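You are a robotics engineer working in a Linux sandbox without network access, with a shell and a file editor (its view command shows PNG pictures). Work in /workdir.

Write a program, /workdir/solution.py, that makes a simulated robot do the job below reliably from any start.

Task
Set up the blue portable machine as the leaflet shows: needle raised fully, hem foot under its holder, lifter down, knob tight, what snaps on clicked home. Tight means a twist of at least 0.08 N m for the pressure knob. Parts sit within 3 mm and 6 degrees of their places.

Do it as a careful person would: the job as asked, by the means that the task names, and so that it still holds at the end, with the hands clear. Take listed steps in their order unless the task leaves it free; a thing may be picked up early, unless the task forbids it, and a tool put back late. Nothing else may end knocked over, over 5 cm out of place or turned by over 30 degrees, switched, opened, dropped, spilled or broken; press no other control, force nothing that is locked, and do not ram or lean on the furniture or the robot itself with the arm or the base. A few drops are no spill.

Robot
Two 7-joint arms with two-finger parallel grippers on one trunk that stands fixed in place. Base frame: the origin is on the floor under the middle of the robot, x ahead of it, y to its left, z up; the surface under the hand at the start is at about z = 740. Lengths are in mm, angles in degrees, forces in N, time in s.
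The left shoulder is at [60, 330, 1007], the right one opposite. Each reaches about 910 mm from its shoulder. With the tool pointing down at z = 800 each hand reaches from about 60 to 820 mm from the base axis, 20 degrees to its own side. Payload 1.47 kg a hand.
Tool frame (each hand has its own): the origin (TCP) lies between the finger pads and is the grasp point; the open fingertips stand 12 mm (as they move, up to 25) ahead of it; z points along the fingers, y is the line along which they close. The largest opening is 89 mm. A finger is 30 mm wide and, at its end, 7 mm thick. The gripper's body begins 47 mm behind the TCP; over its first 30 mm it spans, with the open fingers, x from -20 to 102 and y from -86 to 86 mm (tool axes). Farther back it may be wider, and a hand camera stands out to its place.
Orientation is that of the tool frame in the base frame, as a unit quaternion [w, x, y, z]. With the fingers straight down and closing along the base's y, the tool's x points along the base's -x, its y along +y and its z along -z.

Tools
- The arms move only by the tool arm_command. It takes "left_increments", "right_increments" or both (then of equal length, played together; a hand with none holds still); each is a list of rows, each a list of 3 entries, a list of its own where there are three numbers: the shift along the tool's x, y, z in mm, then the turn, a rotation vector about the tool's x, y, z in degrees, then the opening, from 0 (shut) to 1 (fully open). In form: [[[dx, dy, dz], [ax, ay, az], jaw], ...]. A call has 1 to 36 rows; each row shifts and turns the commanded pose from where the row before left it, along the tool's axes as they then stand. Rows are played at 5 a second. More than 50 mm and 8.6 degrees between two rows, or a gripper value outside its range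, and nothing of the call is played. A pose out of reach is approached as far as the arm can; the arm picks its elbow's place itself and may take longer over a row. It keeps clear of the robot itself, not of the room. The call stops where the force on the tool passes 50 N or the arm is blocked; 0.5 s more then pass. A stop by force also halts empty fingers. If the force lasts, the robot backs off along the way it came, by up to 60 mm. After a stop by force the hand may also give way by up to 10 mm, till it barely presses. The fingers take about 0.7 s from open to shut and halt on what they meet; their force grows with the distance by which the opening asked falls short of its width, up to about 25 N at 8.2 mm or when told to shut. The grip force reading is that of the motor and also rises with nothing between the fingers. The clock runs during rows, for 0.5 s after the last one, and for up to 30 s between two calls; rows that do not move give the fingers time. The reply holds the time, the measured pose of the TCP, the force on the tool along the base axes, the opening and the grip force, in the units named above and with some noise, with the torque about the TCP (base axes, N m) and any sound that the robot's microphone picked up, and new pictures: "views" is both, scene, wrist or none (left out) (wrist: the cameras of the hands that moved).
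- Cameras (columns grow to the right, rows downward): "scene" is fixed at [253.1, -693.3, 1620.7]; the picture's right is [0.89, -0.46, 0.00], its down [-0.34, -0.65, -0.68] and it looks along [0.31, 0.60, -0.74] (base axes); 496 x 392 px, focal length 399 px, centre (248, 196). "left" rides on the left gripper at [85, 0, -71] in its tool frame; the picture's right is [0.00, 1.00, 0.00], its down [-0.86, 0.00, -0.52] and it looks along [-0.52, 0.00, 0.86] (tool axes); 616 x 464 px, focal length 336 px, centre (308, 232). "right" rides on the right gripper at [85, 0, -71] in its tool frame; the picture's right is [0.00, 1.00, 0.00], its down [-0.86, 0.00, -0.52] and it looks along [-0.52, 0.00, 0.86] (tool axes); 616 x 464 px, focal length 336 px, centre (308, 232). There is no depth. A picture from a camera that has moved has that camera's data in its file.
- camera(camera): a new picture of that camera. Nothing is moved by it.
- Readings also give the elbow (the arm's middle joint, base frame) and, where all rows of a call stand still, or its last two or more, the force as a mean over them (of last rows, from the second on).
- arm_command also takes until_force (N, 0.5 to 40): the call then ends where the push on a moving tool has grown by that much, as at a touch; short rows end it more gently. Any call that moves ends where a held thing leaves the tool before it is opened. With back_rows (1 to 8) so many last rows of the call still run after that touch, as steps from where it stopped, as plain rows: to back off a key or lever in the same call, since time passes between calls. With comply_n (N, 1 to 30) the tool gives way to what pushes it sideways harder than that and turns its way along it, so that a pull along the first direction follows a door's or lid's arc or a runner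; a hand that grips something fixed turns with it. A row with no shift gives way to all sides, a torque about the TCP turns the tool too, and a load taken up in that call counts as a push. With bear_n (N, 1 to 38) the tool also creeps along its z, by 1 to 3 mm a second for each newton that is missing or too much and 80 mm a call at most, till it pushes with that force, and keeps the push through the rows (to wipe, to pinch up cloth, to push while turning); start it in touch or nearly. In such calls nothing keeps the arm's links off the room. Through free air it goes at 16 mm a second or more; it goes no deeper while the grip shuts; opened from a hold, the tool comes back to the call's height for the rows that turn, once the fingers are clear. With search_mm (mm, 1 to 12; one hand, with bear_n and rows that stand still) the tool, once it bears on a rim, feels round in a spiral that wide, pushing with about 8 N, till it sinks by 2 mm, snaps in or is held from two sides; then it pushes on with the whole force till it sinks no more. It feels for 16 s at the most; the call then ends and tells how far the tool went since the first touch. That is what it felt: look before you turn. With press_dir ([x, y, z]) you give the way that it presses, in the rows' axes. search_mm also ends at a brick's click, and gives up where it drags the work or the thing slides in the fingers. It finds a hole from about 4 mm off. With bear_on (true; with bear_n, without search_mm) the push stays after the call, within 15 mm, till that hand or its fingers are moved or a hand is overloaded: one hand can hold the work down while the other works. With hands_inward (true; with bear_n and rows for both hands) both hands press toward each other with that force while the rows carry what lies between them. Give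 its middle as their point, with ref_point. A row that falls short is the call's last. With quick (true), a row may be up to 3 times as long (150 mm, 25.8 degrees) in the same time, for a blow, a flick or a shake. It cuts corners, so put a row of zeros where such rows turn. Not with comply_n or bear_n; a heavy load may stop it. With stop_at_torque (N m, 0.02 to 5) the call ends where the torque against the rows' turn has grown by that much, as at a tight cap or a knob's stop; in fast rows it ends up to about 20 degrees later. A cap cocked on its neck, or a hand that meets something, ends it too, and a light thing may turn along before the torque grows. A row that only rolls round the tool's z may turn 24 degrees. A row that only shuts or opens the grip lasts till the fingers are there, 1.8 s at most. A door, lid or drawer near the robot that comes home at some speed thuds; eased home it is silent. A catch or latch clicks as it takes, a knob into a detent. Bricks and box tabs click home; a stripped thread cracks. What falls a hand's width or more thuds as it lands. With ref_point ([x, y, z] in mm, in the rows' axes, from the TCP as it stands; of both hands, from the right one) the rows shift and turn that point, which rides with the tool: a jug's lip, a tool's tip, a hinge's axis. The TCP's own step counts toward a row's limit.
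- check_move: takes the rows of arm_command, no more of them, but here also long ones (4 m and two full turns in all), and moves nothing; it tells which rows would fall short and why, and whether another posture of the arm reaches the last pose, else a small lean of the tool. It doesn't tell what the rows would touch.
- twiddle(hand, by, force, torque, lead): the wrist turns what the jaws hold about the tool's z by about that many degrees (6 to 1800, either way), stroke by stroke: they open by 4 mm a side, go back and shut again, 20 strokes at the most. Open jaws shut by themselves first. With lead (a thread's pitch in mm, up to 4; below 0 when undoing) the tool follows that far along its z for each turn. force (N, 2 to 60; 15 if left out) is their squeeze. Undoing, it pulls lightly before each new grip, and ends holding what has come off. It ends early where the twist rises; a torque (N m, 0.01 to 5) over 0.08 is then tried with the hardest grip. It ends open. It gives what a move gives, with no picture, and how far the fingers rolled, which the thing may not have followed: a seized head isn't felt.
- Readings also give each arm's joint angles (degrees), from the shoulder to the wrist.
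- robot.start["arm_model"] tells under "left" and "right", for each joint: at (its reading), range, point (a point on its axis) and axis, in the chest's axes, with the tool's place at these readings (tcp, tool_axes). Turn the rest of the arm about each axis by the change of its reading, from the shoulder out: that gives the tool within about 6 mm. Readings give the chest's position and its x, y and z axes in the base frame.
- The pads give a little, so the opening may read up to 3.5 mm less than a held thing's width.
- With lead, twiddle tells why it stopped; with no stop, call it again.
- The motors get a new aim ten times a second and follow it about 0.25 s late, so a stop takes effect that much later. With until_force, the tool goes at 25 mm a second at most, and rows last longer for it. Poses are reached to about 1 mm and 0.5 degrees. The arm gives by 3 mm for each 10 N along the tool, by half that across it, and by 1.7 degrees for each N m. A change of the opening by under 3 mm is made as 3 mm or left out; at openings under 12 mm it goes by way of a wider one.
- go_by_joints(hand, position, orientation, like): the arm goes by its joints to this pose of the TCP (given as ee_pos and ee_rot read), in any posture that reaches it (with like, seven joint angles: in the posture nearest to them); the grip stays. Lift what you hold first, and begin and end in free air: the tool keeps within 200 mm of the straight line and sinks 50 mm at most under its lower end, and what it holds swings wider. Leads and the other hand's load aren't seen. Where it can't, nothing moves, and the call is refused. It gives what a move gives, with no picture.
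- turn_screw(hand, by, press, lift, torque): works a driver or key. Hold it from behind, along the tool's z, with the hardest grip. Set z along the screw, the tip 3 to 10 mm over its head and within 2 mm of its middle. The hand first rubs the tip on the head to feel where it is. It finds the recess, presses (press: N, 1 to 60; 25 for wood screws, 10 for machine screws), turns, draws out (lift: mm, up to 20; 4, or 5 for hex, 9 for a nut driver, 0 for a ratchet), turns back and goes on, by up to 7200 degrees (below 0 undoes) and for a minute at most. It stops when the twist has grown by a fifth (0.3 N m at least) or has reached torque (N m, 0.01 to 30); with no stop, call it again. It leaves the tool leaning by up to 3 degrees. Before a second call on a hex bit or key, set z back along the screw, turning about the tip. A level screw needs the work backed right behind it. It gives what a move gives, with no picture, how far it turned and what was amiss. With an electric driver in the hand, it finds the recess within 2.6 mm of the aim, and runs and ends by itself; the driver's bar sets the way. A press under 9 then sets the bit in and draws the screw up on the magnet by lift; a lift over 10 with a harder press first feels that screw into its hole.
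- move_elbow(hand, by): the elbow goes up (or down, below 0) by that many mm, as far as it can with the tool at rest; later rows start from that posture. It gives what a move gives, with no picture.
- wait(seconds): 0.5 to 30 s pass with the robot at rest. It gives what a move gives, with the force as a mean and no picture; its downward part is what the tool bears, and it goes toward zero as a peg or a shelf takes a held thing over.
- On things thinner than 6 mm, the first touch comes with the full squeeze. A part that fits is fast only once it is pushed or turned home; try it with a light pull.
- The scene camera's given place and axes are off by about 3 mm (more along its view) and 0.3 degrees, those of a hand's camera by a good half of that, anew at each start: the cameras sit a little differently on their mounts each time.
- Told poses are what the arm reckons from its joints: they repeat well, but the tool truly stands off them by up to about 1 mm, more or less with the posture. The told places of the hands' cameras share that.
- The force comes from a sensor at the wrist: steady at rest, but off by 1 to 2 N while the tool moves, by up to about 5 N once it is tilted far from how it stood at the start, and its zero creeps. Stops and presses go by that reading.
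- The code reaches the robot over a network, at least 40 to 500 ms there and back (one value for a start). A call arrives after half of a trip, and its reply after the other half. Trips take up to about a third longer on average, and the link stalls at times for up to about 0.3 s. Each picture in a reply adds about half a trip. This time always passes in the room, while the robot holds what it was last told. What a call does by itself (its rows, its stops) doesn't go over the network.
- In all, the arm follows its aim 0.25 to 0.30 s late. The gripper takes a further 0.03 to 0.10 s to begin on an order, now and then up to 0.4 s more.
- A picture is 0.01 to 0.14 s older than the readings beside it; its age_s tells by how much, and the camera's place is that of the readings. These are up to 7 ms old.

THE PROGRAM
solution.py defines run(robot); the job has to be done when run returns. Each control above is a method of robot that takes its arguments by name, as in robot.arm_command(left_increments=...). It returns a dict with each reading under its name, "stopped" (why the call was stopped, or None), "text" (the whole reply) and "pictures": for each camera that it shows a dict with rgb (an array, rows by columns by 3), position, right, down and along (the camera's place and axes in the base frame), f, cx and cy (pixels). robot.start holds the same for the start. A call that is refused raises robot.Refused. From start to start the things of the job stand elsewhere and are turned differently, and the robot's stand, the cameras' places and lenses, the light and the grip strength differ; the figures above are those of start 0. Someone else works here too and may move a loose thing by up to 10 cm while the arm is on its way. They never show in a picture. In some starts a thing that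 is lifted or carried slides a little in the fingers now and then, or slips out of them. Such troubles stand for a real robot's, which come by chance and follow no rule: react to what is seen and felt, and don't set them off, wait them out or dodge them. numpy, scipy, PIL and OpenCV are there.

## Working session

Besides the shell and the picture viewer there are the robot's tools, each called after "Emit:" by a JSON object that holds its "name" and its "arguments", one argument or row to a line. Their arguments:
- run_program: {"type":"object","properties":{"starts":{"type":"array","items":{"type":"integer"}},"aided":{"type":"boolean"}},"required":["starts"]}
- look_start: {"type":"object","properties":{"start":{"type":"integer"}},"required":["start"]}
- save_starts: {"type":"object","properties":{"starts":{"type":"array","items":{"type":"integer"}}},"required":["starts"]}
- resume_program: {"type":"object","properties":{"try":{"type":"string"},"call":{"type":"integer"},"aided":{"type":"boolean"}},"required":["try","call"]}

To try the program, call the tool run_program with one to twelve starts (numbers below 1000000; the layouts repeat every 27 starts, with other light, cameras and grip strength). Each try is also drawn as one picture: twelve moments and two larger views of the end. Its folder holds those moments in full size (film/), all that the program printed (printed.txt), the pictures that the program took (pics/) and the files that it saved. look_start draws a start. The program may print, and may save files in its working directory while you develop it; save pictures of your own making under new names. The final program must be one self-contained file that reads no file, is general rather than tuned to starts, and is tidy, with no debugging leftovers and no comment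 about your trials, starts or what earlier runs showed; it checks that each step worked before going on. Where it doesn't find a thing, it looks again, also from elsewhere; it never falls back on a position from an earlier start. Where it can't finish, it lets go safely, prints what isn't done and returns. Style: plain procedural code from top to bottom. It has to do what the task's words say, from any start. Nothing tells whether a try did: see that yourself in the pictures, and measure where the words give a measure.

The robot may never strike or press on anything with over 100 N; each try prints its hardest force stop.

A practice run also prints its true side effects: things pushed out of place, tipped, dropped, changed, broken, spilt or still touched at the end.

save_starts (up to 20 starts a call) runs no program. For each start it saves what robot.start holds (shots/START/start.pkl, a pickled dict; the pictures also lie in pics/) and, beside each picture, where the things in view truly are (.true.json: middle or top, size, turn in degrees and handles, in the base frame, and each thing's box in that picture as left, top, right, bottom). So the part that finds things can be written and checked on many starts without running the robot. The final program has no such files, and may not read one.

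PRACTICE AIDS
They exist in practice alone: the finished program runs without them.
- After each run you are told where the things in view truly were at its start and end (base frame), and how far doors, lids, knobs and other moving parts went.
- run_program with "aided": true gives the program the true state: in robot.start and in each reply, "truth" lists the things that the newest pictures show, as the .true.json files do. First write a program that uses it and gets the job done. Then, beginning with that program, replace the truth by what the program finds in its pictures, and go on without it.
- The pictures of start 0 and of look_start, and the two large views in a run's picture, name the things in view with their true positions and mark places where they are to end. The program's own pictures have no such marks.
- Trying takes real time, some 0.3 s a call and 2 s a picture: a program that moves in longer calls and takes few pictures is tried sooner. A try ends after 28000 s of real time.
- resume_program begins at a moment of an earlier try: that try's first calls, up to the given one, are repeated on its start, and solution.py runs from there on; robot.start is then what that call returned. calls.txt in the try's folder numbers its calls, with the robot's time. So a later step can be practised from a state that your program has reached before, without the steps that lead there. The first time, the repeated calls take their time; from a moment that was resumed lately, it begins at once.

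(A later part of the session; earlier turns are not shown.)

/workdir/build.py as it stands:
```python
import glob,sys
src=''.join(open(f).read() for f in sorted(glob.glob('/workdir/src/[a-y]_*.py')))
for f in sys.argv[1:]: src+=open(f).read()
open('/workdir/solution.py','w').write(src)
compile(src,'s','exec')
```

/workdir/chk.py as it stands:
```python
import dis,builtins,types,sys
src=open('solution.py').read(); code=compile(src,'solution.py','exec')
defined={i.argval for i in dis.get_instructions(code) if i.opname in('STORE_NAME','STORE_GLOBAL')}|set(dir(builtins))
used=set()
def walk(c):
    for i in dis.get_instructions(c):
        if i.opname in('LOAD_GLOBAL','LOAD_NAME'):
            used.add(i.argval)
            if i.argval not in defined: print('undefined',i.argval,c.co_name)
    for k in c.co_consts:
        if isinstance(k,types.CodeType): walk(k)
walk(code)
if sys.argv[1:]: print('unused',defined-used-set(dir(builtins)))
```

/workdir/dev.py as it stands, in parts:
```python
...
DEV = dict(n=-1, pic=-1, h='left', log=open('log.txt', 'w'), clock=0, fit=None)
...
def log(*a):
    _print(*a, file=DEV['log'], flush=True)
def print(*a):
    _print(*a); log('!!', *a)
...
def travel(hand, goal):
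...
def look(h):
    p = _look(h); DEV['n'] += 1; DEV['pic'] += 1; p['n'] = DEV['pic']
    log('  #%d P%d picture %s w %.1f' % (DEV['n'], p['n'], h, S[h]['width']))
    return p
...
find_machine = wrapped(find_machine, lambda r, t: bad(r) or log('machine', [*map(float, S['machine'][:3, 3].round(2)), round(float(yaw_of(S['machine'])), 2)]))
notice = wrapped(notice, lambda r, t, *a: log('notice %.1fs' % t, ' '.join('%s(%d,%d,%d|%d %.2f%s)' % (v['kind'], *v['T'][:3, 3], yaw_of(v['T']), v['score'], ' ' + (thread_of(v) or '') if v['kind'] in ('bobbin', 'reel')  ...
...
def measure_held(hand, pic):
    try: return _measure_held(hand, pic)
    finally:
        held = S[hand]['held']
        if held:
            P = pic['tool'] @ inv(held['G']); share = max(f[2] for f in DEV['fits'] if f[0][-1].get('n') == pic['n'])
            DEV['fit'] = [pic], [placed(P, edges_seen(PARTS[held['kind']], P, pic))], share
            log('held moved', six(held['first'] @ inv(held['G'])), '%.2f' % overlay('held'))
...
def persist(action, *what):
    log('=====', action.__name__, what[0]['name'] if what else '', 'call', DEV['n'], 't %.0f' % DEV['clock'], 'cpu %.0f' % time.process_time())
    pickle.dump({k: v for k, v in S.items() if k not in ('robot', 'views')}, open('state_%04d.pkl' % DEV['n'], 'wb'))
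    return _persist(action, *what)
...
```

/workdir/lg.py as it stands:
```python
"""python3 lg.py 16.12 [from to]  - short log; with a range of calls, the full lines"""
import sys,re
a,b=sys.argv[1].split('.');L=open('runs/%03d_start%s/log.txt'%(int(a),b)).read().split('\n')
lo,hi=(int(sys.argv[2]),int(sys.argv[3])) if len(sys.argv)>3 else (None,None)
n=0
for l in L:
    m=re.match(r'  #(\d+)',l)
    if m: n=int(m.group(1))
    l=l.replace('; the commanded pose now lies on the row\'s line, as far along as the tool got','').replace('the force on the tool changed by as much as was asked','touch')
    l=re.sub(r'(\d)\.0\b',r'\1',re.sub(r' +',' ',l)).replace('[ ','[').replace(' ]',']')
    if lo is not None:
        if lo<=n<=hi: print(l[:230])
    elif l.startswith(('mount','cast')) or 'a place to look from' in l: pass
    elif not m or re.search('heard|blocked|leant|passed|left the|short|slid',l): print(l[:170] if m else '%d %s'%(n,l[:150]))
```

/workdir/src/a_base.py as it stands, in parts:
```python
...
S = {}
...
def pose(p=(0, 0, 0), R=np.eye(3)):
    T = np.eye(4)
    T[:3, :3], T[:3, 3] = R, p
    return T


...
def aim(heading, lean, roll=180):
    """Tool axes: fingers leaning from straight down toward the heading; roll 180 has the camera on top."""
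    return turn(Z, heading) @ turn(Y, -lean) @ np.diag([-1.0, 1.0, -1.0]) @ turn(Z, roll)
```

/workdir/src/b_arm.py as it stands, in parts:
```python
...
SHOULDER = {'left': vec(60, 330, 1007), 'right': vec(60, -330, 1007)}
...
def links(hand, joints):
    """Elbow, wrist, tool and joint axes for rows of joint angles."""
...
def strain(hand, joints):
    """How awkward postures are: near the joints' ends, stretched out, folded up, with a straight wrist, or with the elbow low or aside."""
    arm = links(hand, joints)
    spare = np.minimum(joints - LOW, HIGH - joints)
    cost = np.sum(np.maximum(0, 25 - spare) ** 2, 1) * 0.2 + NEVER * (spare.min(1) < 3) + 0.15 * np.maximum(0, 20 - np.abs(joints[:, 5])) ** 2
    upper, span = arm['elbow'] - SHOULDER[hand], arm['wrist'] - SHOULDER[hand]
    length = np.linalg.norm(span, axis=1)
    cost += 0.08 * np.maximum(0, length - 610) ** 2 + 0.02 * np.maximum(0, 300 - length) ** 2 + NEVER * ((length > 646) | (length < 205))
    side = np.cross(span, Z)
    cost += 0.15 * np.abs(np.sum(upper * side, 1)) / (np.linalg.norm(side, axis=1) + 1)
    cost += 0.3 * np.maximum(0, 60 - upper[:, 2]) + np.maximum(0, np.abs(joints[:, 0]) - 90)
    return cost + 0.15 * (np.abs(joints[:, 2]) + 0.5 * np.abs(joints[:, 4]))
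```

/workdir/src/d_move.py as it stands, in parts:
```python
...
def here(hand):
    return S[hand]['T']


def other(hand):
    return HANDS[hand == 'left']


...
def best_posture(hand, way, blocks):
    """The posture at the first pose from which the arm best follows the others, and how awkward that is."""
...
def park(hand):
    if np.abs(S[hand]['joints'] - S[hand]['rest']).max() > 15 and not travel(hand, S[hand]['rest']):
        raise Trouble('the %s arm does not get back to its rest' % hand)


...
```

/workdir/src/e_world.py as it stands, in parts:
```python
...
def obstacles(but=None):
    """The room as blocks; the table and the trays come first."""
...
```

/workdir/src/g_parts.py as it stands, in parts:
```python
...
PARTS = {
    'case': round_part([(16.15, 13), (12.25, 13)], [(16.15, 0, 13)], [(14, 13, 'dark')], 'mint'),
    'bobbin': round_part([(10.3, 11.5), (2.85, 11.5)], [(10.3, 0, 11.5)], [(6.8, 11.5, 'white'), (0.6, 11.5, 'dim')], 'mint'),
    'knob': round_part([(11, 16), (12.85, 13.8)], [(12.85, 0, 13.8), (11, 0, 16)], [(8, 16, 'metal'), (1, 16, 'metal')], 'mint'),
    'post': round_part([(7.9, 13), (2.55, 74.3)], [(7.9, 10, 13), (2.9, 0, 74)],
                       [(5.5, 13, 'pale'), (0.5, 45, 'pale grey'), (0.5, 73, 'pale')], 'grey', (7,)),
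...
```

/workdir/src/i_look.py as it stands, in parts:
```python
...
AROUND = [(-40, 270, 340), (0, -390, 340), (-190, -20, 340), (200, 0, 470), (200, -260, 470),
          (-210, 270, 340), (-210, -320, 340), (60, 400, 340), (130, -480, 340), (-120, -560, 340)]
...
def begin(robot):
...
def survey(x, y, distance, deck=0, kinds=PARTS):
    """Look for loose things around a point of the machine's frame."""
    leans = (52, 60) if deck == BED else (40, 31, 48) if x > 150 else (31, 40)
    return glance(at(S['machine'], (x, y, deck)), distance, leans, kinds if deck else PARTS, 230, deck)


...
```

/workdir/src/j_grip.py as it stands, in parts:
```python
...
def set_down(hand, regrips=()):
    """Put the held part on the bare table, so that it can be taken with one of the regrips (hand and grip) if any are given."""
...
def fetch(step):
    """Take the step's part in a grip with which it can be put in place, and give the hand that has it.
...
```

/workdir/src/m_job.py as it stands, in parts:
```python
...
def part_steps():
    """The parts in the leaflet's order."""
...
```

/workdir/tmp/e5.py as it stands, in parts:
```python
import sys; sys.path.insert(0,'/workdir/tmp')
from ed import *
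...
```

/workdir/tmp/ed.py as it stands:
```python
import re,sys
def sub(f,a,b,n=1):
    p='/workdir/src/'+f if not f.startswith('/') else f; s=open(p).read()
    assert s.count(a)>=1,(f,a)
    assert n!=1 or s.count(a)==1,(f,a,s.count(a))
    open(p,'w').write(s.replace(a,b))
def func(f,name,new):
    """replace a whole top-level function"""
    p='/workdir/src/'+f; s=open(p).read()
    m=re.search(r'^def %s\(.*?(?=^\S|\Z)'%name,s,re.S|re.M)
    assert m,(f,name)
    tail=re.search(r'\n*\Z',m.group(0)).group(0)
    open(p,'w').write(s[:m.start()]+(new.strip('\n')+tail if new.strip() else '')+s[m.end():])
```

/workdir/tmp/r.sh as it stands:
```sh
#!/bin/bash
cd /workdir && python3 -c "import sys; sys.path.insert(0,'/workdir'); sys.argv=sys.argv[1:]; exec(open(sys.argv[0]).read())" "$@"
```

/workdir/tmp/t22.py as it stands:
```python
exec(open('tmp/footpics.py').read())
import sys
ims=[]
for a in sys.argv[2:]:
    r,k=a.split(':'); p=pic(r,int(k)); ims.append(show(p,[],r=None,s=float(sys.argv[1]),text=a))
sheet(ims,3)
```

```bash
cd /workdir && for s in 57 20 30 74 51; do echo "-- $s"; python3 lg.py 49.$s | sed -n '/fit hook cover/,$p' | grep -E "cover\(|begin_at the hook|Trying|bare|left out" | sed -E 's/notice [0-9.]+s//; s/(bobbin|knob|post|extension|foot|case|felt|reel|cap)\([^)]*\)//g' | cut -c1-120; done
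```

```text
-- 57
28  cover(845,73,742|-51 0.71)
32 begin_at the hook cover 17.7s ('left', 'cost 813', 'head -59 lean 58', [-37, 72, 52, 76, 16, 30, -94])
42  cover(840,85,741|-49 0.85)
44 begin_at the hook cover 16.1s ('left', 'cost 780', 'head -59 lean 58', [-33, 68, 45, 76, 28, 32, -101])
53  cover(832,98,741|-53 0.84)
56 begin_at the hook cover 14.7s ('left', 'cost 746', 'head -59 lean 58', [-34, 74, 55, 75, 11, 26, -89])
65  cover(814,150,741|-50 0.84)
67 begin_at the hook cover 5.9s ('left', 'cost 629', 'head -59 lean 50', [-1, 59, 2, 68, 64, 45, -105])
77  cover(804,186,741|-50 0.82)
78 begin_at the hook cover 2.4s ('left', 'cost 570', 'head -71 lean 62', [-12, 60, 3, 67, 70, 66, -122])
80  cover(805,187,740|-50 0.88)
95 !! Trying again: the hook cover cannot be gripped as it has to be
107 begin_at a bare place on the table 0.1s ('left', 'cost 21', 'head 40 lean 62', [65, 35, 1, 110, -62, 76, 146])
115 begin_at the hook cover 0.1s ('left', 'cost 45', 'head 40 lean 51', [72, 28, -1, 113, -50, 72, 142])
117  cover(423,17,740|39 0.88)
-- 20
17 begin_at the hook cover 9.8s ('left', 'cost 690', 'head -79 lean 66', [-25, 69, 34, 68, 42, 57, -117])
26  cover(770,119,741|58 0.92)
29 begin_at the hook cover 3.8s ('left', 'cost 585', 'head -79 lean 50', [-17, 61, 26, 69, 35, 52, -106])
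39  cover(744,209,742|60 0.80) 
42 begin_at the hook cover 3.2s ('left', 'cost 592', 'head -56 lean 11', [-14, 46, 30, 77, -15, 54, -42])
44  cover(744,208,740|60 0.83) 
60 begin_at a bare place on the table 1.0s ('left', 'cost 142', 'head -117 lean 10', [0, -9, -9, 155, 10, 40, -134])
79 begin_at the hook cover 4.0s ('left', 'cost 446', 'head -89 lean 24', [-37, -7, 7, 146, 27, 56, -138])
81   cover(373,376,741|0 0.94)
90 begin_at a bare place on the table 0.5s ('left', 'cost 122', 'head -89 lean 25', [-29, -8, 12, 153, 35, 48, -134])
109 begin_at the hook cover 3.6s ('left', 'cost 446', 'head -89 lean 24', [-36, -7, 7, 146, 27, 57, -138])
111   cover(373,377,741|0 0.96)
116 !! Trying again: the hook cover does not stay where it was seen
129 begin_at the hook cover 3.5s ('left', 'cost 463', 'head -90 lean 24', [-35, -6, 5, 146, 27, 57, -138])
131   cover(307,413,739|0 0.84)
131 !! Trying again: the hook cover is not where it was seen
133 begin_at the hook cover 1.2s ('left', 'cost 463', 'head 90 lean 38', [33, 17, 3, 141, 140, -55, -22])
135  cover(306,413,741|0 0.90)
160 begin_at a bare place on the table 0.7s ('left', 'cost 57', 'head 50 lean 36', [68, 28, -7, 109, -34, 63, 134])
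168 begin_at the hook cover 0.2s ('right', 'cost 131', 'head -40 lean 51', [79, 26, -6, 116, -47, 72, 142])
170  cover(402,-22,740|-40 0.90)
-- 30
28  cover(845,75,743|-51 0.74)
32 begin_at the hook cover 57.3s ('left', 'cost 808', 'head -59 lean 58', [-37, 72, 52, 76, 16, 30, -94])
40  cover(844,76,740|-50 0.88)
42 begin_at the hook cover 48.7s ('left', 'cost 800', 'head -59 lean 58', [-37, 73, 53, 76, 14, 30, -93])
51  cover(843,80,740|-49 0.88)
54 begin_at the hook cover 21.1s ('left', 'cost 738', 'head -73 lean 62', [-21, 82, 54, 49, 11, 50, -94])
56  cover(843,79,740|-49 0.89)
77 begin_at a bare place on the table 1.3s ('left', 'cost 74', 'head -40 lean 62', [-3, 37, 3, 149, -37, -66, -6])
85 begin_at the hook cover 0.2s ('left', 'cost 88', 'head -40 lean 51', [2, 23, -15, 157, -56, -56, 5])
87  cover(543,175,740|-39 0.90) 
-- 74
28  cover(778,62,744|52 0.78)
32 begin_at the hook cover 13.1s ('left', 'cost 686', 'head -79 lean 66', [-24, 68, 32, 68, 44, 58, -118])
41  cover(751,171,743|56 0.81)
43 begin_at the hook cover 2.5s ('left', 'cost 546', 'head -87 lean 38', [-3, 51, 2, 68, 41, 66, -110])
45  cover(751,172,742|56 0.81)
62 begin_at a bare place on the table 1.0s ('left', 'cost 139', 'head -100 lean 38', [-30, 6, 10, 142, 37, 60, -147])
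71 begin_at the hook cover 0.3s ('left', 'cost 51', 'head 80 lean 51', [38, 7, 4, 143, -45, 71, 154])
73   cover(371,337,740|79 0.81)
-- 51
28  cover(852,71,744|-135 0.72)
31 begin_at the hook cover 2.2s ('left', 'cost 545', 'head -45 lean 52', [-1, 50, 20, 84, 72, 15, -106])
33  cover(852,72,741|-135 0.88)
54 begin_at a bare place on the table 1.1s ('left', 'cost 35', 'head 49 lean 52', [51, 37, 4, 102, -56, 73, 138])
62 begin_at the hook cover 0.2s ('right', 'cost 43', 'head -40 lean 51', [62, 41, 4, 92, -54, 76, 134])
64  cover(513,36,740|-39 0.91)
```

```bash
cd /workdir && python3 lg.py 49.20 42 112 | grep -vE "^ ?#[0-9]+ t[0-9]+ [lr] \[[^]]*\] F \[[^]]*\] tz \S+ w \S+ ?(travel )?$" | cut -c1-200; python3 tmp/t22.py 1 49.20:12 49.20:13 49.20:14 49.20:15
```

```text
begin_at the hook cover 3.2s ('left', 'cost 592', 'head -56 lean 11', [-14, 46, 30, 77, -15, 54, -42])
 #44 P6 picture left w 88.9
notice 1.3s cover(744,208,740|60 0.83) knob(604,322,744|0 0.71)
locate cover [744. 208.4 740. 0. 0. 60.8] 0.82 
 #47 P7 picture left w 37.2
locate cover [743.9 208.7 740. 0. -0. 60.9] 0.66 
 #49 t122 l [764.9 197.1 772.] F [0.6 0.6 1.3] tz -0.00 w 37.2 until_force=6 
begin_at a bare place on the table 1.0s ('left', 'cost 142', 'head -117 lean 10', [0, -9, -9, 155, 10, 40, -134])
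 #62 P8 picture left w 25.5
held moved [-0.8 0. 0.1 0.3 -0.1 1.5] 0.76
 #64 t147 l [374.5 352.8 772.1] F [0.6 0.3 0.9] tz 0.01 w 25.5 until_force=4 stopped in row 9 (left hand): touch
 refused [45, -0, -1, 112, -29, 58, 62] [94, 42, -9, 86, -54, 63, 117] it found no way there; nothing moved
 refused [49, -33, 2, 127, -25, 77, 58] [94, 42, -9, 86, -54, 63, 117] it found no way there; nothing moved
 refused [69, -12, 2, 113, -35, 79, 86] [94, 42, -9, 86, -54, 63, 117] it found no way there; nothing moved
 refused [68, -11, 3, 107, -34, 84, 82] [94, 42, -9, 86, -54, 63, 117] it found no way there; nothing moved
travel refused
 refused [68, -12, 3, 111, -35, 80, 85] [83, 38, -4, 90, -60, 59, 116] it found no way there; nothing moved
 refused [69, -43, 10, 133, -28, 90, 83] [83, 38, -4, 90, -60, 59, 116] it found no way there; nothing moved
 refused [71, -41, 9, 125, -29, 96, 82] [83, 38, -4, 90, -60, 59, 116] it found no way there; nothing moved
 refused [66, -39, 11, 117, -28, 100, 77] [83, 38, -4, 90, -60, 59, 116] it found no way there; nothing moved
travel refused
begin_at the hook cover 4.0s ('left', 'cost 446', 'head -89 lean 24', [-37, -7, 7, 146, 27, 56, -138])
 #81 P9 picture left w 88.9
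notice 1.6s bobbin(495,350,743|0 1.00 ) cover(373,376,741|0 0.94)
locate cover [373.9 376.8 740. 0. -0. 0.4] 0.82 
 #84 P10 picture left w 36.9
locate cover [374. 376.8 740. 0. 0. 0.4] 0.71 
 #86 t191 l [373.6 351.1 773.8] F [1.2 0.5 0.8] tz 0.00 w 36.9 until_force=6 
begin_at a bare place on the table 0.5s ('left', 'cost 122', 'head -89 lean 25', [-29, -8, 12, 153, 35, 48, -134])
 #92 P11 picture left w 25.8
held moved [0. 0.3 -0.1 0.6 0. -0.2] 0.85
 #94 t203 l [374.3 351.5 773.9] F [1.7 0.4 0.8] tz -0.00 w 25.8 until_force=4 stopped in row 9 (left hand): touch
 refused [44, -0, 0, 111, -29, 59, 62] [93, 42, -8, 85, -55, 63, 118] it found no way there; nothing moved
 refused [49, -33, 2, 126, -25, 77, 58] [93, 42, -8, 85, -55, 63, 118] it found no way there; nothing moved
 refused [68, -11, 4, 113, -36, 79, 86] [93, 42, -8, 85, -55, 63, 118] it found no way there; nothing moved
 refused [68, -11, 4, 106, -35, 84, 83] [93, 42, -8, 85, -55, 63, 118] it found no way there; nothing moved
travel refused
 refused [67, -11, 4, 111, -36, 80, 85] [83, 39, -4, 89, -61, 60, 116] it found no way there; nothing moved
 refused [68, -43, 11, 133, -29, 90, 83] [83, 39, -4, 89, -61, 60, 116] it found no way there; nothing moved
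 refused [70, -40, 10, 125, -29, 96, 81] [83, 39, -4, 89, -61, 60, 116] it found no way there; nothing moved
 refused [65, -38, 12, 117, -29, 99, 77] [83, 39, -4, 89, -61, 60, 116] it found no way there; nothing moved
travel refused
begin_at the hook cover 3.6s ('left', 'cost 446', 'head -89 lean 24', [-36, -7, 7, 146, 27, 57, -138])
 #111 P12 picture left w 88.9
notice 1.4s bobbin(495,350,743|0 1.00 ) cover(373,377,741|0 0.96)
locate cover [373.7 376.7 740. 0. -0. -0.1] 0.83 
```

```bash
cd /workdir && cat > tmp/t43.py <<'EOF'
from dv import *
import re
ref=[];acc=[]
for f in sorted(glob.glob('runs/04[2-9]*/log.txt')):
    L=open(f).read().split('\n')
    last=None
    for l in L:
        m=re.match(r'\s+refused (\[.*?\]) (\[.*?\]) (.*)',l)
        if m: last=(eval(m.group(2)),m.group(3)[:30])
        if l.startswith('travel refused') and last: ref.append((f[5:-8],*last)); last=None
        m=re.match(r"begin_at .*\('(\w+)', 'cost \d+', '.*?', (\[.*\])\)",l)
        if m: acc.append((m.group(1),eval(m.group(2))))
seen=set()
for r in ref:
    q=np.array(r[1]); a=links('right',q)
    print(r[0],[int(v) for v in r[1]],r[2],'elbow',a['elbow'][0].round(),'wrist',a['wrist'][0].round(),'p',a['p'][0].round())
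print(len(acc))
big=[(h,q) for h,q in acc if abs(q[0])>76]
for h,q in big[:60]:
    a=links('right',np.array(q)); print(h,[int(v) for v in q],'elbow',a['elbow'][0].round(),'wrist',a['wrist'][0].round())
EOF
tmp/r.sh tmp/t43.py
```

```text
042_start22 [34, -16, -13, 129, 148, -32, -138] it found no way there; nothing elbow [  40. -357. 1303.] wrist [ 360. -227. 1238.] p [ 476. -278. 1013.]
042_start22 [41, -26, 10, 138, 109, -38, -30] it found no way there; nothing elbow [  -8. -377. 1293.] wrist [ 218. -115. 1235.] p [ 449. -164. 1130.]
042_start22 [41, -37, 13, 145, 112, -39, -50] it found no way there; nothing elbow [ -50. -410. 1272.] wrist [ 172. -140. 1236.] p [ 407. -186. 1141.]
046_start38 [87, 36, -5, 98, -68, 55, 123] it found no way there; nothing elbow [  76. -116. 1213.] wrist [ 122.  181. 1032.] p [290. 267. 856.]
046_start39 [89, 39, -10, 90, -41, 80, 131] it found no way there; nothing elbow [  73. -106. 1202.] wrist [ 138.  204. 1050.] p [306. 162. 859.]
047_start73 [86, 47, 1, 95, -48, 92, 150] it found no way there; nothing elbow [  77.  -80. 1168.] wrist [ 89. 191. 946.] p [267.  91. 788.]
049_start20 [94, 42, -9, 86, -54, 63, 117] it found no way there; nothing elbow [  52.  -95. 1190.] wrist [  82.  222. 1043.] p [255. 290. 864.]
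049_start20 [83, 38, -4, 90, -60, 59, 116] it found no way there; nothing elbow [  91. -110. 1206.] wrist [ 153.  201. 1056.] p [325. 271. 877.]
049_start20 [93, 42, -8, 85, -55, 63, 118] it found no way there; nothing elbow [  55.  -95. 1190.] wrist [  85.  225. 1048.] p [258. 296. 870.]
049_start20 [83, 39, -4, 89, -61, 60, 116] it found no way there; nothing elbow [  91. -107. 1202.] wrist [ 153.  205. 1052.] p [329. 272. 876.]
049_start20 [92, 42, -8, 85, -55, 64, 118] it found no way there; nothing elbow [  59.  -95. 1190.] wrist [  95.  224. 1048.] p [271. 289. 871.]
049_start20 [83, 39, -4, 89, -60, 60, 116] it found no way there; nothing elbow [  91. -107. 1202.] wrist [ 153.  205. 1052.] p [328. 270. 874.]
3098
right [88, 53, -15, 84, -73, 57, 130] elbow [  83.  -66. 1143.] wrist [179. 214. 954.]
left [78, 33, -8, 105, -46, 73, 138] elbow [ 109. -133. 1224.] wrist [ 216.  135. 1024.]
left [78, -12, -22, 144, -41, 74, 138] elbow [  76. -347. 1304.] wrist [ 233.  -86. 1128.]
left [79, 25, -12, 118, -23, 83, 154] elbow [ 103. -165. 1251.] wrist [ 222.   78. 1027.]
left [79, 12, 9, 123, 125, -73, -46] elbow [  73. -219. 1283.] wrist [  79.   79. 1096.]
right [82, 63, -25, 72, -67, 44, 122] elbow [ 121.  -53. 1098.] wrist [287. 210. 935.]
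left [82, -12, 16, 143, -41, 93, 142] elbow [  44. -339. 1304.] wrist [  13.  -33. 1136.]
left [79, 17, 4, 109, -34, 107, 150] elbow [  82. -196. 1272.] wrist [ 120.  125. 1134.]
left [84, -13, -1, 145, 139, -52, -70] elbow [  59. -345. 1304.] wrist [  96.  -41. 1133.]
left [78, -11, 17, 143, -53, 81, 134] elbow [  44. -333. 1304.] wrist [  28.  -29. 1130.]
left [84, -18, 0, 145, -50, 86, 134] elbow [  56. -370. 1302.] wrist [  89.  -52. 1158.]
left [79, 22, -10, 122, -49, 67, 142] elbow [  99. -177. 1259.] wrist [ 205.   67. 1030.]
left [85, -10, 8, 143, -47, 91, 142] elbow [  53. -329. 1305.] wrist [  42.  -26. 1127.]
left [78, 17, 5, 109, -35, 108, 150] elbow [  84. -196. 1272.] wrist [ 121.  124. 1134.]
left [77, 17, 7, 109, -35, 108, 151] elbow [  84. -197. 1272.] wrist [ 115.  125. 1134.]
right [92, 54, -21, 86, -74, 49, 130] elbow [  70.  -64. 1140.] wrist [181. 207. 945.]
right [78, 24, -8, 120, -49, 68, 142] elbow [ 102. -168. 1254.] wrist [ 202.   77. 1023.]
right [-81, 1, 53, 133, 44, 30, -78] elbow [ 107. -360. 1299.] wrist [ 375. -499. 1119.]
right [-81, 1, 53, 133, 44, 30, -78] elbow [ 107. -360. 1299.] wrist [ 375. -499. 1119.]
right [-81, 1, 53, 133, 43, 30, -78] elbow [ 107. -360. 1299.] wrist [ 375. -499. 1119.]
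left [78, -11, 16, 142, -53, 81, 134] elbow [  45. -333. 1304.] wrist [  33.  -25. 1136.]
right [78, 54, -3, 82, -86, 57, 130] elbow [ 118.  -69. 1137.] wrist [196. 215. 945.]
right [82, 49, -12, 91, -80, 55, 134] elbow [ 106.  -79. 1160.] wrist [215. 183. 954.]
right [90, 58, -26, 80, -67, 48, 126] elbow [  83.  -57. 1122.] wrist [225. 213. 947.]
right [78, 44, -7, 101, -55, 80, 146] elbow [ 116.  -96. 1182.] wrist [212. 148. 947.]
right [85, 53, -39, 90, -70, 31, 126] elbow [ 115.  -75. 1151.] wrist [350. 127. 985.]
right [84, 53, -39, 90, -70, 31, 126] elbow [ 120.  -76. 1151.] wrist [357. 122. 985.]
right [89, -3, -26, 125, -39, 50, 86] elbow [  84. -299. 1302.] wrist [ 231.   -2. 1185.]
right [89, 53, -16, 84, -73, 56, 130] elbow [  79.  -66. 1143.] wrist [176. 215. 956.]
left [81, 24, -15, 119, -23, 83, 154] elbow [  99. -169. 1254.] wrist [ 226.   72. 1032.]
right [82, 63, -24, 71, -67, 45, 121] elbow [ 121.  -53. 1097.] wrist [281. 216. 938.]
left [85, 8, -8, 134, 120, -44, -58] elbow [  75. -239. 1290.] wrist [ 140.   26. 1068.]
right [94, 55, -25, 86, -72, 46, 130] elbow [  63.  -62. 1136.] wrist [187. 205. 944.]
left [86, -10, 7, 143, -47, 91, 142] elbow [  54. -329. 1305.] wrist [  42.  -26. 1127.]
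right [79, 26, -6, 116, -47, 72, 142] elbow [  99. -159. 1247.] wrist [ 185.  100. 1026.]
left [86, -10, 7, 143, -47, 91, 142] elbow [  54. -329. 1305.] wrist [  42.  -26. 1127.]
```

```bash
cd /workdir && cat > tmp/e6.py <<'EOF'
import sys; sys.path.insert(0,'/workdir/tmp')
from ed import *
sub('b_arm.py','''    """How awkward postures are: near the joints' ends, stretched out, folded up, with a straight wrist, or with the elbow low or aside."""''',
'''    """How awkward postures are.

    They are so near the joints' ends, stretched out, folded up, with the wrist straight or by the other shoulder, or the elbow low or aside."""''')
sub('b_arm.py','''    side = np.cross(span, Z)
''','''    cost += 10 * np.maximum(0, 195 - np.linalg.norm(arm['wrist'] - SHOULDER[other(hand)], axis=1))
    side = np.cross(span, Z)
''')
EOF
python3 tmp/e6.py; cat > x14.py <<'EOF'
def run(robot):
    foot = part_steps()[-1]
    try:
        begin(robot)
        notice(find_machine(), PARTS, S['machine'][:3, 3], 450)
        S['views'] = [survey(*AROUND[k]) for k in (2, 0)]
        def wave(step):
            hand = fetch(step)
            S[hand]['held']['tried'] = False
            t0 = DEV['clock']; log('WAVE grip width', S[hand]['width'], 'z', here(hand)[2, 3])
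            try:
                for k in range(10):
                    for p, h in (((430, 200, 850), 30), ((450, -20, 900), -10)):
                        q = best_posture(hand, [pose(p, aim(h, 67))], obstacles())[0]
                        park(other(hand)); travel(hand, q)
                measure_held(hand, look(hand))
            finally:
                log('WAVE end after %.0f s' % (DEV['clock'] - t0), 'w', S[hand]['width'])
            set_down(hand, [(hand, step['holds'][0])])
        for _ in range(3):
            persist(wave, foot)
    except Exception:
        print(traceback.format_exc())
EOF
python3 build.py dev.py x14.py && python3 chk.py
```

```text
(no output)
```

Emit:
{"name": "run_program", "arguments": {
  "starts": [73,19,46,1,8]
}}

```text
start 73: the program ran to its end; ended at 2646 s after 1304 calls; force stops 0; side effects: none; picture: runs/050_start73/film.png
truly, at the start (base frame, mm): bobbin case middle [499.0, 366.0, 750.0], turned -108.0 degrees; wound bobbin middle [469.0, 302.0, 750.0], turned -108.0 degrees; bed extension middle [458.0, -63.0, 765.0], turned -80.0 degrees; rolled hem foot middle [428.0, 390.0, 758.0], turned -108.0 degrees; spool felt middle [561.0, -351.0, 754.0], turned -69.0 degrees; cotton reel middle [678.0, -307.0, 765.0], turned -69.0 degrees; spool felt middle [584.0, -412.0, 754.0], turned -69.0 degrees; cotton reel middle [701.0, -368.0, 765.0], turned -69.0 degrees; hook cover middle [611.0, 308.0, 757.0], turned 150.0 degrees; unwound bobbin middle [411.0, 321.0, 750.0], turned -108.0 degrees; pressure knob middle [513.0, 270.0, 752.0], turned -108.0 degrees; spool post middle [734.0, -286.0, 784.0], turned -69.0 degrees; spool cap middle [619.0, -329.0, 751.0], turned -69.0 degrees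; spool post middle [752.0, -333.0, 784.0], turned -69.0 degrees; spool cap middle [642.0, -390.0, 751.0], turned -69.0 degrees; foot lifter middle [611.0, 23.0, 890.0], turned to 0.1 degrees (shut 0.0, open 50.0)
truly, at the end (base frame, mm): bobbin case middle [499.0, 366.0, 750.0], turned -108.0 degrees; wound bobbin middle [469.0, 302.0, 750.0], turned -108.0 degrees; bed extension middle [458.0, -63.0, 765.0], turned -80.0 degrees; spool felt middle [561.0, -351.0, 754.0], turned -69.0 degrees; cotton reel middle [678.0, -307.0, 765.0], turned -69.0 degrees; spool felt middle [584.0, -412.0, 754.0], turned -69.0 degrees; cotton reel middle [701.0, -368.0, 765.0], turned -69.0 degrees; pressure knob middle [513.0, 270.0, 752.0], turned -108.0 degrees; spool post middle [734.0, -286.0, 784.0], turned -69.0 degrees; spool cap middle [619.0, -329.0, 751.0], turned -69.0 degrees; spool post middle [752.0, -333.0, 784.0], turned -69.0 degrees; spool cap middle [642.0, -390.0, 751.0], turned -69.0 degrees; spool parts tray middle [661.0, -362.0, 748.0], turned -69.0 degrees; brass bush middle [505.0, -677.0, 749.0], turned -90.0 degrees; balance wheel middle [648.0, -189.0, 926.0], turned to -0.0 degrees (shut 0.0, open 200.0); idler gear middle [578.0, -687.0, 749.0], turned -90.0 degrees
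truly, parts that move: foot lifter turns from 0 (shut) to 50 (open) degrees: 0.1 at the start, 0.1 to 0.1 on the way, 0.1 at the end; balance wheel turns from 0 (shut) to 200 (open) degrees: -0 at the start, -0 to -0 on the way, -0 at the end; foot holder slides from 0 (shut) to 9 (open) mm: 0 at the start, 0 to 0 on the way, 0 at the end; needle rod slides from -1 (shut) to 21 (open) mm: -0 at the start, -0 to -0 on the way, -0 at the end
Trying again: stopped (left hand): the held thing left the tool; the commanded pose is now the measured one
Trying again: no arm reaches a place to look from
Trying again: stopped (right hand): the held thing left the tool; the commanded pose is now the measured one
Trying again: stopped (left hand): the held thing left the tool; the commanded pose is now the measured one
Trying again: the hem foot is not to be seen
Trying again: the hem foot is not where it was seen
Trying again: the hem foot is not to be seen
Trying again: the hem foot is not to be seen
Trying again: the hem foot is not to be seen
Trying again: the hem foot is not to be seen
Trying again: the hem foot is not where it was seen
Traceback (most recent call last):
  File "solution.py", line 2147, in run
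    persist(wave, foot)
    ~~~~~~~^^^^^^^^^^^^
  File "solution.py", line 2099, in persist
    return _persist(action, *what)
  File "solution.py", line 1956, in persist
    return action(*what)
  File "solution.py", line 2134, in wave
    hand = fetch(step)
  File "solution.py", line 1459, in fetch
    for thing in seek(step):
                 ~~~~^^^^^^
  File "solution.py", line 1182, in seek
    raise Trouble('the %s is not to be seen' % step['name'])
<run_path>.Trouble: the hem foot is not to be seen

start 19: the program ran to its end; ended at 433 s after 273 calls; force stops 0; side effects: none; picture: runs/050_start19/film.png
truly, at the start (base frame, mm): bobbin case middle [499.0, 366.0, 750.0], turned -108.0 degrees; wound bobbin middle [469.0, 302.0, 750.0], turned -108.0 degrees; bed extension middle [458.0, -63.0, 765.0], turned -80.0 degrees; rolled hem foot middle [428.0, 390.0, 758.0], turned -108.0 degrees; spool felt middle [561.0, -351.0, 754.0], turned -69.0 degrees; cotton reel middle [678.0, -307.0, 765.0], turned -69.0 degrees; spool felt middle [584.0, -412.0, 754.0], turned -69.0 degrees; cotton reel middle [701.0, -368.0, 765.0], turned -69.0 degrees; hook cover middle [611.0, 308.0, 757.0], turned 150.0 degrees; unwound bobbin middle [412.0, 321.0, 750.0], turned -108.0 degrees; pressure knob middle [513.0, 270.0, 752.0], turned -108.0 degrees; spool post middle [734.0, -286.0, 784.0], turned -69.0 degrees; spool cap middle [619.0, -330.0, 751.0], turned -69.0 degrees; spool post middle [751.0, -333.0, 784.0], turned -69.0 degrees; spool cap middle [642.0, -390.0, 751.0], turned -69.0 degrees; balance wheel middle [648.0, -190.0, 926.0], turned to -0.0 degrees (shut 0.0, open 200.0)
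truly, at the end (base frame, mm): bobbin case middle [499.0, 366.0, 750.0], turned -108.0 degrees; wound bobbin middle [469.0, 302.0, 750.0], turned -108.0 degrees; bed extension middle [458.0, -63.0, 765.0], turned -80.0 degrees; rolled hem foot middle [465.0, 5.0, 742.0], turned -150.0 degrees; spool felt middle [561.0, -351.0, 754.0], turned -69.0 degrees; cotton reel middle [678.0, -307.0, 765.0], turned -69.0 degrees; spool felt middle [584.0, -412.0, 754.0], turned -69.0 degrees; cotton reel middle [701.0, -368.0, 765.0], turned -69.0 degrees; hook cover middle [611.0, 308.0, 757.0], turned 150.0 degrees; unwound bobbin middle [412.0, 321.0, 750.0], turned -108.0 degrees; pressure knob middle [513.0, 270.0, 752.0], turned -108.0 degrees; spool post middle [734.0, -286.0, 784.0], turned -69.0 degrees; spool cap middle [619.0, -330.0, 751.0], turned -69.0 degrees; spool post middle [751.0, -333.0, 784.0], turned -69.0 degrees; spool cap middle [642.0, -390.0, 751.0], turned -69.0 degrees; foot lifter middle [611.0, 23.0, 890.0], turned to 0.1 degrees (shut 0.0, open 50.0)
truly, parts that move: balance wheel turns from 0 (shut) to 200 (open) degrees: -0 at the start, -0 to -0 on the way, -0 at the end; foot lifter turns from 0 (shut) to 50 (open) degrees: 0.1 at the start, 0.1 to 0.1 on the way, 0.1 at the end; needle rod slides from -1 (shut) to 21 (open) mm: -0 at the start, -0 to -0 on the way, -0 at the end; foot holder slides from 0 (shut) to 9 (open) mm: 0 at the start, 0 to 0 on the way, 0 at the end

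start 46: the program ran to its end; ended at 256 s after 165 calls; force stops 0; side effects: none; picture: runs/050_start46/film.png
truly, at the start (base frame, mm): bobbin case middle [499.0, 366.0, 750.0], turned -108.0 degrees; wound bobbin middle [469.0, 302.0, 750.0], turned -108.0 degrees; bed extension middle [458.0, -63.0, 765.0], turned -80.0 degrees; rolled hem foot middle [428.0, 390.0, 758.0], turned -108.0 degrees; spool felt middle [561.0, -351.0, 754.0], turned -69.0 degrees; cotton reel middle [678.0, -307.0, 765.0], turned -69.0 degrees; spool felt middle [584.0, -412.0, 754.0], turned -69.0 degrees; cotton reel middle [701.0, -368.0, 765.0], turned -69.0 degrees; hook cover middle [611.0, 308.0, 757.0], turned 150.0 degrees; unwound bobbin middle [411.0, 321.0, 750.0], turned -108.0 degrees; pressure knob middle [513.0, 270.0, 752.0], turned -108.0 degrees; spool post middle [734.0, -286.0, 784.0], turned -69.0 degrees; spool cap middle [619.0, -329.0, 751.0], turned -69.0 degrees; spool post middle [752.0, -333.0, 784.0], turned -69.0 degrees; spool cap middle [642.0, -390.0, 751.0], turned -69.0 degrees; foot lifter middle [611.0, 23.0, 890.0], turned to 0.1 degrees (shut 0.0, open 50.0)
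truly, at the end (base frame, mm): bobbin case middle [510.0, 368.0, 750.0], turned -108.0 degrees; wound bobbin middle [478.0, 305.0, 750.0], turned -108.0 degrees; bed extension middle [458.0, -63.0, 765.0], turned -80.0 degrees; rolled hem foot middle [464.0, 234.0, 742.0], turned 84.0 degrees; spool felt middle [561.0, -351.0, 754.0], turned -69.0 degrees; cotton reel middle [678.0, -307.0, 765.0], turned -69.0 degrees; spool felt middle [584.0, -412.0, 754.0], turned -69.0 degrees; cotton reel middle [701.0, -368.0, 765.0], turned -69.0 degrees; hook cover middle [621.0, 309.0, 757.0], turned 149.0 degrees; unwound bobbin middle [421.0, 324.0, 750.0], turned -108.0 degrees; spool post middle [734.0, -286.0, 784.0], turned -69.0 degrees; spool cap middle [619.0, -329.0, 751.0], turned -69.0 degrees; spool post middle [752.0, -333.0, 784.0], turned -69.0 degrees; spool cap middle [642.0, -390.0, 751.0], turned -69.0 degrees; hook parts tray middle [509.0, 332.0, 748.0], turned -108.0 degrees; foot lifter middle [611.0, 23.0, 890.0], turned to 0.1 degrees (shut 0.0, open 50.0)
truly, parts that move: foot lifter turns from 0 (shut) to 50 (open) degrees: 0.1 at the start, 0.1 to 0.1 on the way, 0.1 at the end; balance wheel turns from 0 (shut) to 200 (open) degrees: -0 at the start, -0 to -0 on the way, -0 at the end
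Trying again: stopped (left hand): the held thing left the tool; the commanded pose is now the measured one
Trying again: the fingers met something on their way to the hem foot
Trying again: the fingers met something on their way to the hem foot
Trying again: the fingers met something on their way to the hem foot
Trying again: the fingers met something on their way to the hem foot
Trying again: the fingers met something on their way to the hem foot
Trying again: the fingers met something on their way to the hem foot
Trying again: the fingers met something on their way to the hem foot
Traceback (most recent call last):
  File "solution.py", line 2147, in run
    persist(wave, foot)
    ~~~~~~~^^^^^^^^^^^^
  File "solution.py", line 2099, in persist
    return _persist(action, *what)
  File "solution.py", line 1956, in persist
    return action(*what)
  File "solution.py", line 2134, in wave
    hand = fetch(step)
  File "solution.py", line 1469, in fetch
    take(step, plan)
    ~~~~^^^^^^^^^^^^
  File "solution.py", line 1291, in take
    raise Trouble('the fingers met something on their way to the %s' % step['name'])
<run_path>.Trouble: the fingers met something on their way to the hem foot

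start 1: the program ran to its end; ended at 377 s after 251 calls; force stops 0; side effects: none; picture: runs/050_start1/film.png
truly, at the start (base frame, mm): bobbin case middle [570.0, 382.0, 750.0], turned -111.0 degrees; wound bobbin middle [535.0, 320.0, 750.0], turned -111.0 degrees; bed extension middle [405.0, 31.0, 765.0], turned -92.0 degrees; rolled hem foot middle [500.0, 410.0, 758.0], turned -111.0 degrees; spool felt middle [578.0, -271.0, 754.0], turned -107.0 degrees; cotton reel middle [698.0, -307.0, 765.0], turned -107.0 degrees; spool felt middle [559.0, -333.0, 754.0], turned -107.0 degrees; cotton reel middle [679.0, -369.0, 765.0], turned -107.0 degrees; hook cover middle [623.0, 440.0, 753.0], turned -96.0 degrees; unwound bobbin middle [479.0, 342.0, 750.0], turned -111.0 degrees; pressure knob middle [577.0, 285.0, 752.0], turned -111.0 degrees; spool post middle [755.0, -324.0, 784.0], turned -107.0 degrees; spool cap middle [637.0, -289.0, 751.0], turned -107.0 degrees; spool post middle [741.0, -372.0, 784.0], turned -107.0 degrees; spool cap middle [619.0, -351.0, 751.0], turned -107.0 degrees; foot lifter middle [611.0, 23.0, 890.0], turned to 0.1 degrees (shut 0.0, open 50.0)
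truly, at the end (base frame, mm): bobbin case middle [570.0, 382.0, 750.0], turned -111.0 degrees; wound bobbin middle [535.0, 320.0, 750.0], turned -111.0 degrees; bed extension middle [405.0, 31.0, 765.0], turned -92.0 degrees; rolled hem foot middle [346.0, -152.0, 742.0], turned -133.0 degrees; spool felt middle [578.0, -271.0, 754.0], turned -107.0 degrees; cotton reel middle [698.0, -307.0, 765.0], turned -107.0 degrees; spool felt middle [559.0, -333.0, 754.0], turned -107.0 degrees; cotton reel middle [679.0, -369.0, 765.0], turned -107.0 degrees; hook cover middle [623.0, 440.0, 753.0], turned -96.0 degrees; unwound bobbin middle [479.0, 342.0, 750.0], turned -111.0 degrees; pressure knob middle [577.0, 285.0, 752.0], turned -111.0 degrees; spool post middle [755.0, -324.0, 784.0], turned -107.0 degrees; spool cap middle [637.0, -289.0, 751.0], turned -107.0 degrees; spool post middle [741.0, -372.0, 784.0], turned -107.0 degrees; spool cap middle [619.0, -351.0, 751.0], turned -107.0 degrees; balance wheel middle [648.0, -189.0, 926.0], turned to -0.0 degrees (shut 0.0, open 200.0)
truly, parts that move: foot lifter turns from 0 (shut) to 50 (open) degrees: 0.1 at the start, 0.1 to 0.1 on the way, 0.1 at the end; balance wheel turns from 0 (shut) to 200 (open) degrees: -0 at the start, -0 to -0 on the way, -0 at the end

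start 8: the program ran to its end; ended at 630 s after 385 calls; force stops 0; side effects: none; picture: runs/050_start8/film.png
truly, at the start (base frame, mm): bobbin case middle [615.0, 352.0, 750.0], turned -73.0 degrees; wound bobbin middle [626.0, 282.0, 750.0], turned -73.0 degrees; bed extension middle [411.0, 33.0, 765.0], turned -44.0 degrees; rolled hem foot middle [543.0, 331.0, 758.0], turned -73.0 degrees; spool felt middle [569.0, -252.0, 754.0], turned -102.0 degrees; cotton reel middle [692.0, -277.0, 765.0], turned -102.0 degrees; spool felt middle [556.0, -315.0, 754.0], turned -102.0 degrees; cotton reel middle [679.0, -341.0, 765.0], turned -102.0 degrees; hook cover middle [483.0, 393.0, 752.0], turned 174.0 degrees; unwound bobbin middle [569.0, 264.0, 750.0], turned -73.0 degrees; pressure knob middle [681.0, 281.0, 752.0], turned -73.0 degrees; spool post middle [751.0, -289.0, 784.0], turned -102.0 degrees; spool cap middle [630.0, -264.0, 751.0], turned -102.0 degrees; spool post middle [741.0, -338.0, 784.0], turned -102.0 degrees; spool cap middle [617.0, -328.0, 751.0], turned -102.0 degrees; brass bush middle [555.0, -677.0, 749.0], turned -90.0 degrees
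truly, at the end (base frame, mm): bed extension middle [411.0, 33.0, 765.0], turned -44.0 degrees; rolled hem foot middle [542.0, 126.0, 742.0], turned -130.0 degrees; spool felt middle [569.0, -252.0, 754.0], turned -102.0 degrees; cotton reel middle [692.0, -277.0, 765.0], turned -102.0 degrees; spool felt middle [556.0, -315.0, 754.0], turned -102.0 degrees; cotton reel middle [679.0, -341.0, 765.0], turned -102.0 degrees; spool post middle [751.0, -289.0, 784.0], turned -102.0 degrees; spool cap middle [630.0, -264.0, 751.0], turned -102.0 degrees; spool post middle [741.0, -338.0, 784.0], turned -102.0 degrees; spool cap middle [617.0, -328.0, 751.0], turned -102.0 degrees; needle rod middle [687.0, 84.0, 846.0], slid to -0.0 (shut -1.0, open 21.0); foot holder middle [700.0, 85.0, 841.0], slid to 0.0 (shut 0.0, open 9.0); hook parts tray middle [635.0, 321.0, 748.0], turned -73.0 degrees; portable machine middle [676.0, 4.0, 866.0], turned -90.0 degrees; balance wheel middle [698.0, -190.0, 926.0], turned to -0.0 degrees (shut 0.0, open 200.0); spool parts tray middle [649.0, -314.0, 748.0], turned -102.0 degrees
truly, parts that move: balance wheel turns from 0 (shut) to 200 (open) degrees: -0 at the start, -0 to -0 on the way, -0 at the end; foot lifter turns from 0 (shut) to 50 (open) degrees: 0.1 at the start, 0.1 to 0.1 on the way, 0.1 at the end; needle rod slides from -1 (shut) to 21 (open) mm: -0 at the start, -0 to -0 on the way, -0 at the end; foot holder slides from 0 (shut) to 9 (open) mm: 0 at the start, 0 to 0 on the way, 0 at the end
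Trying again: stopped (right hand): the held thing left the tool; the commanded pose is now the measured one
Trying again: stopped (right hand): the held thing left the tool; the commanded pose is now the measured one
```

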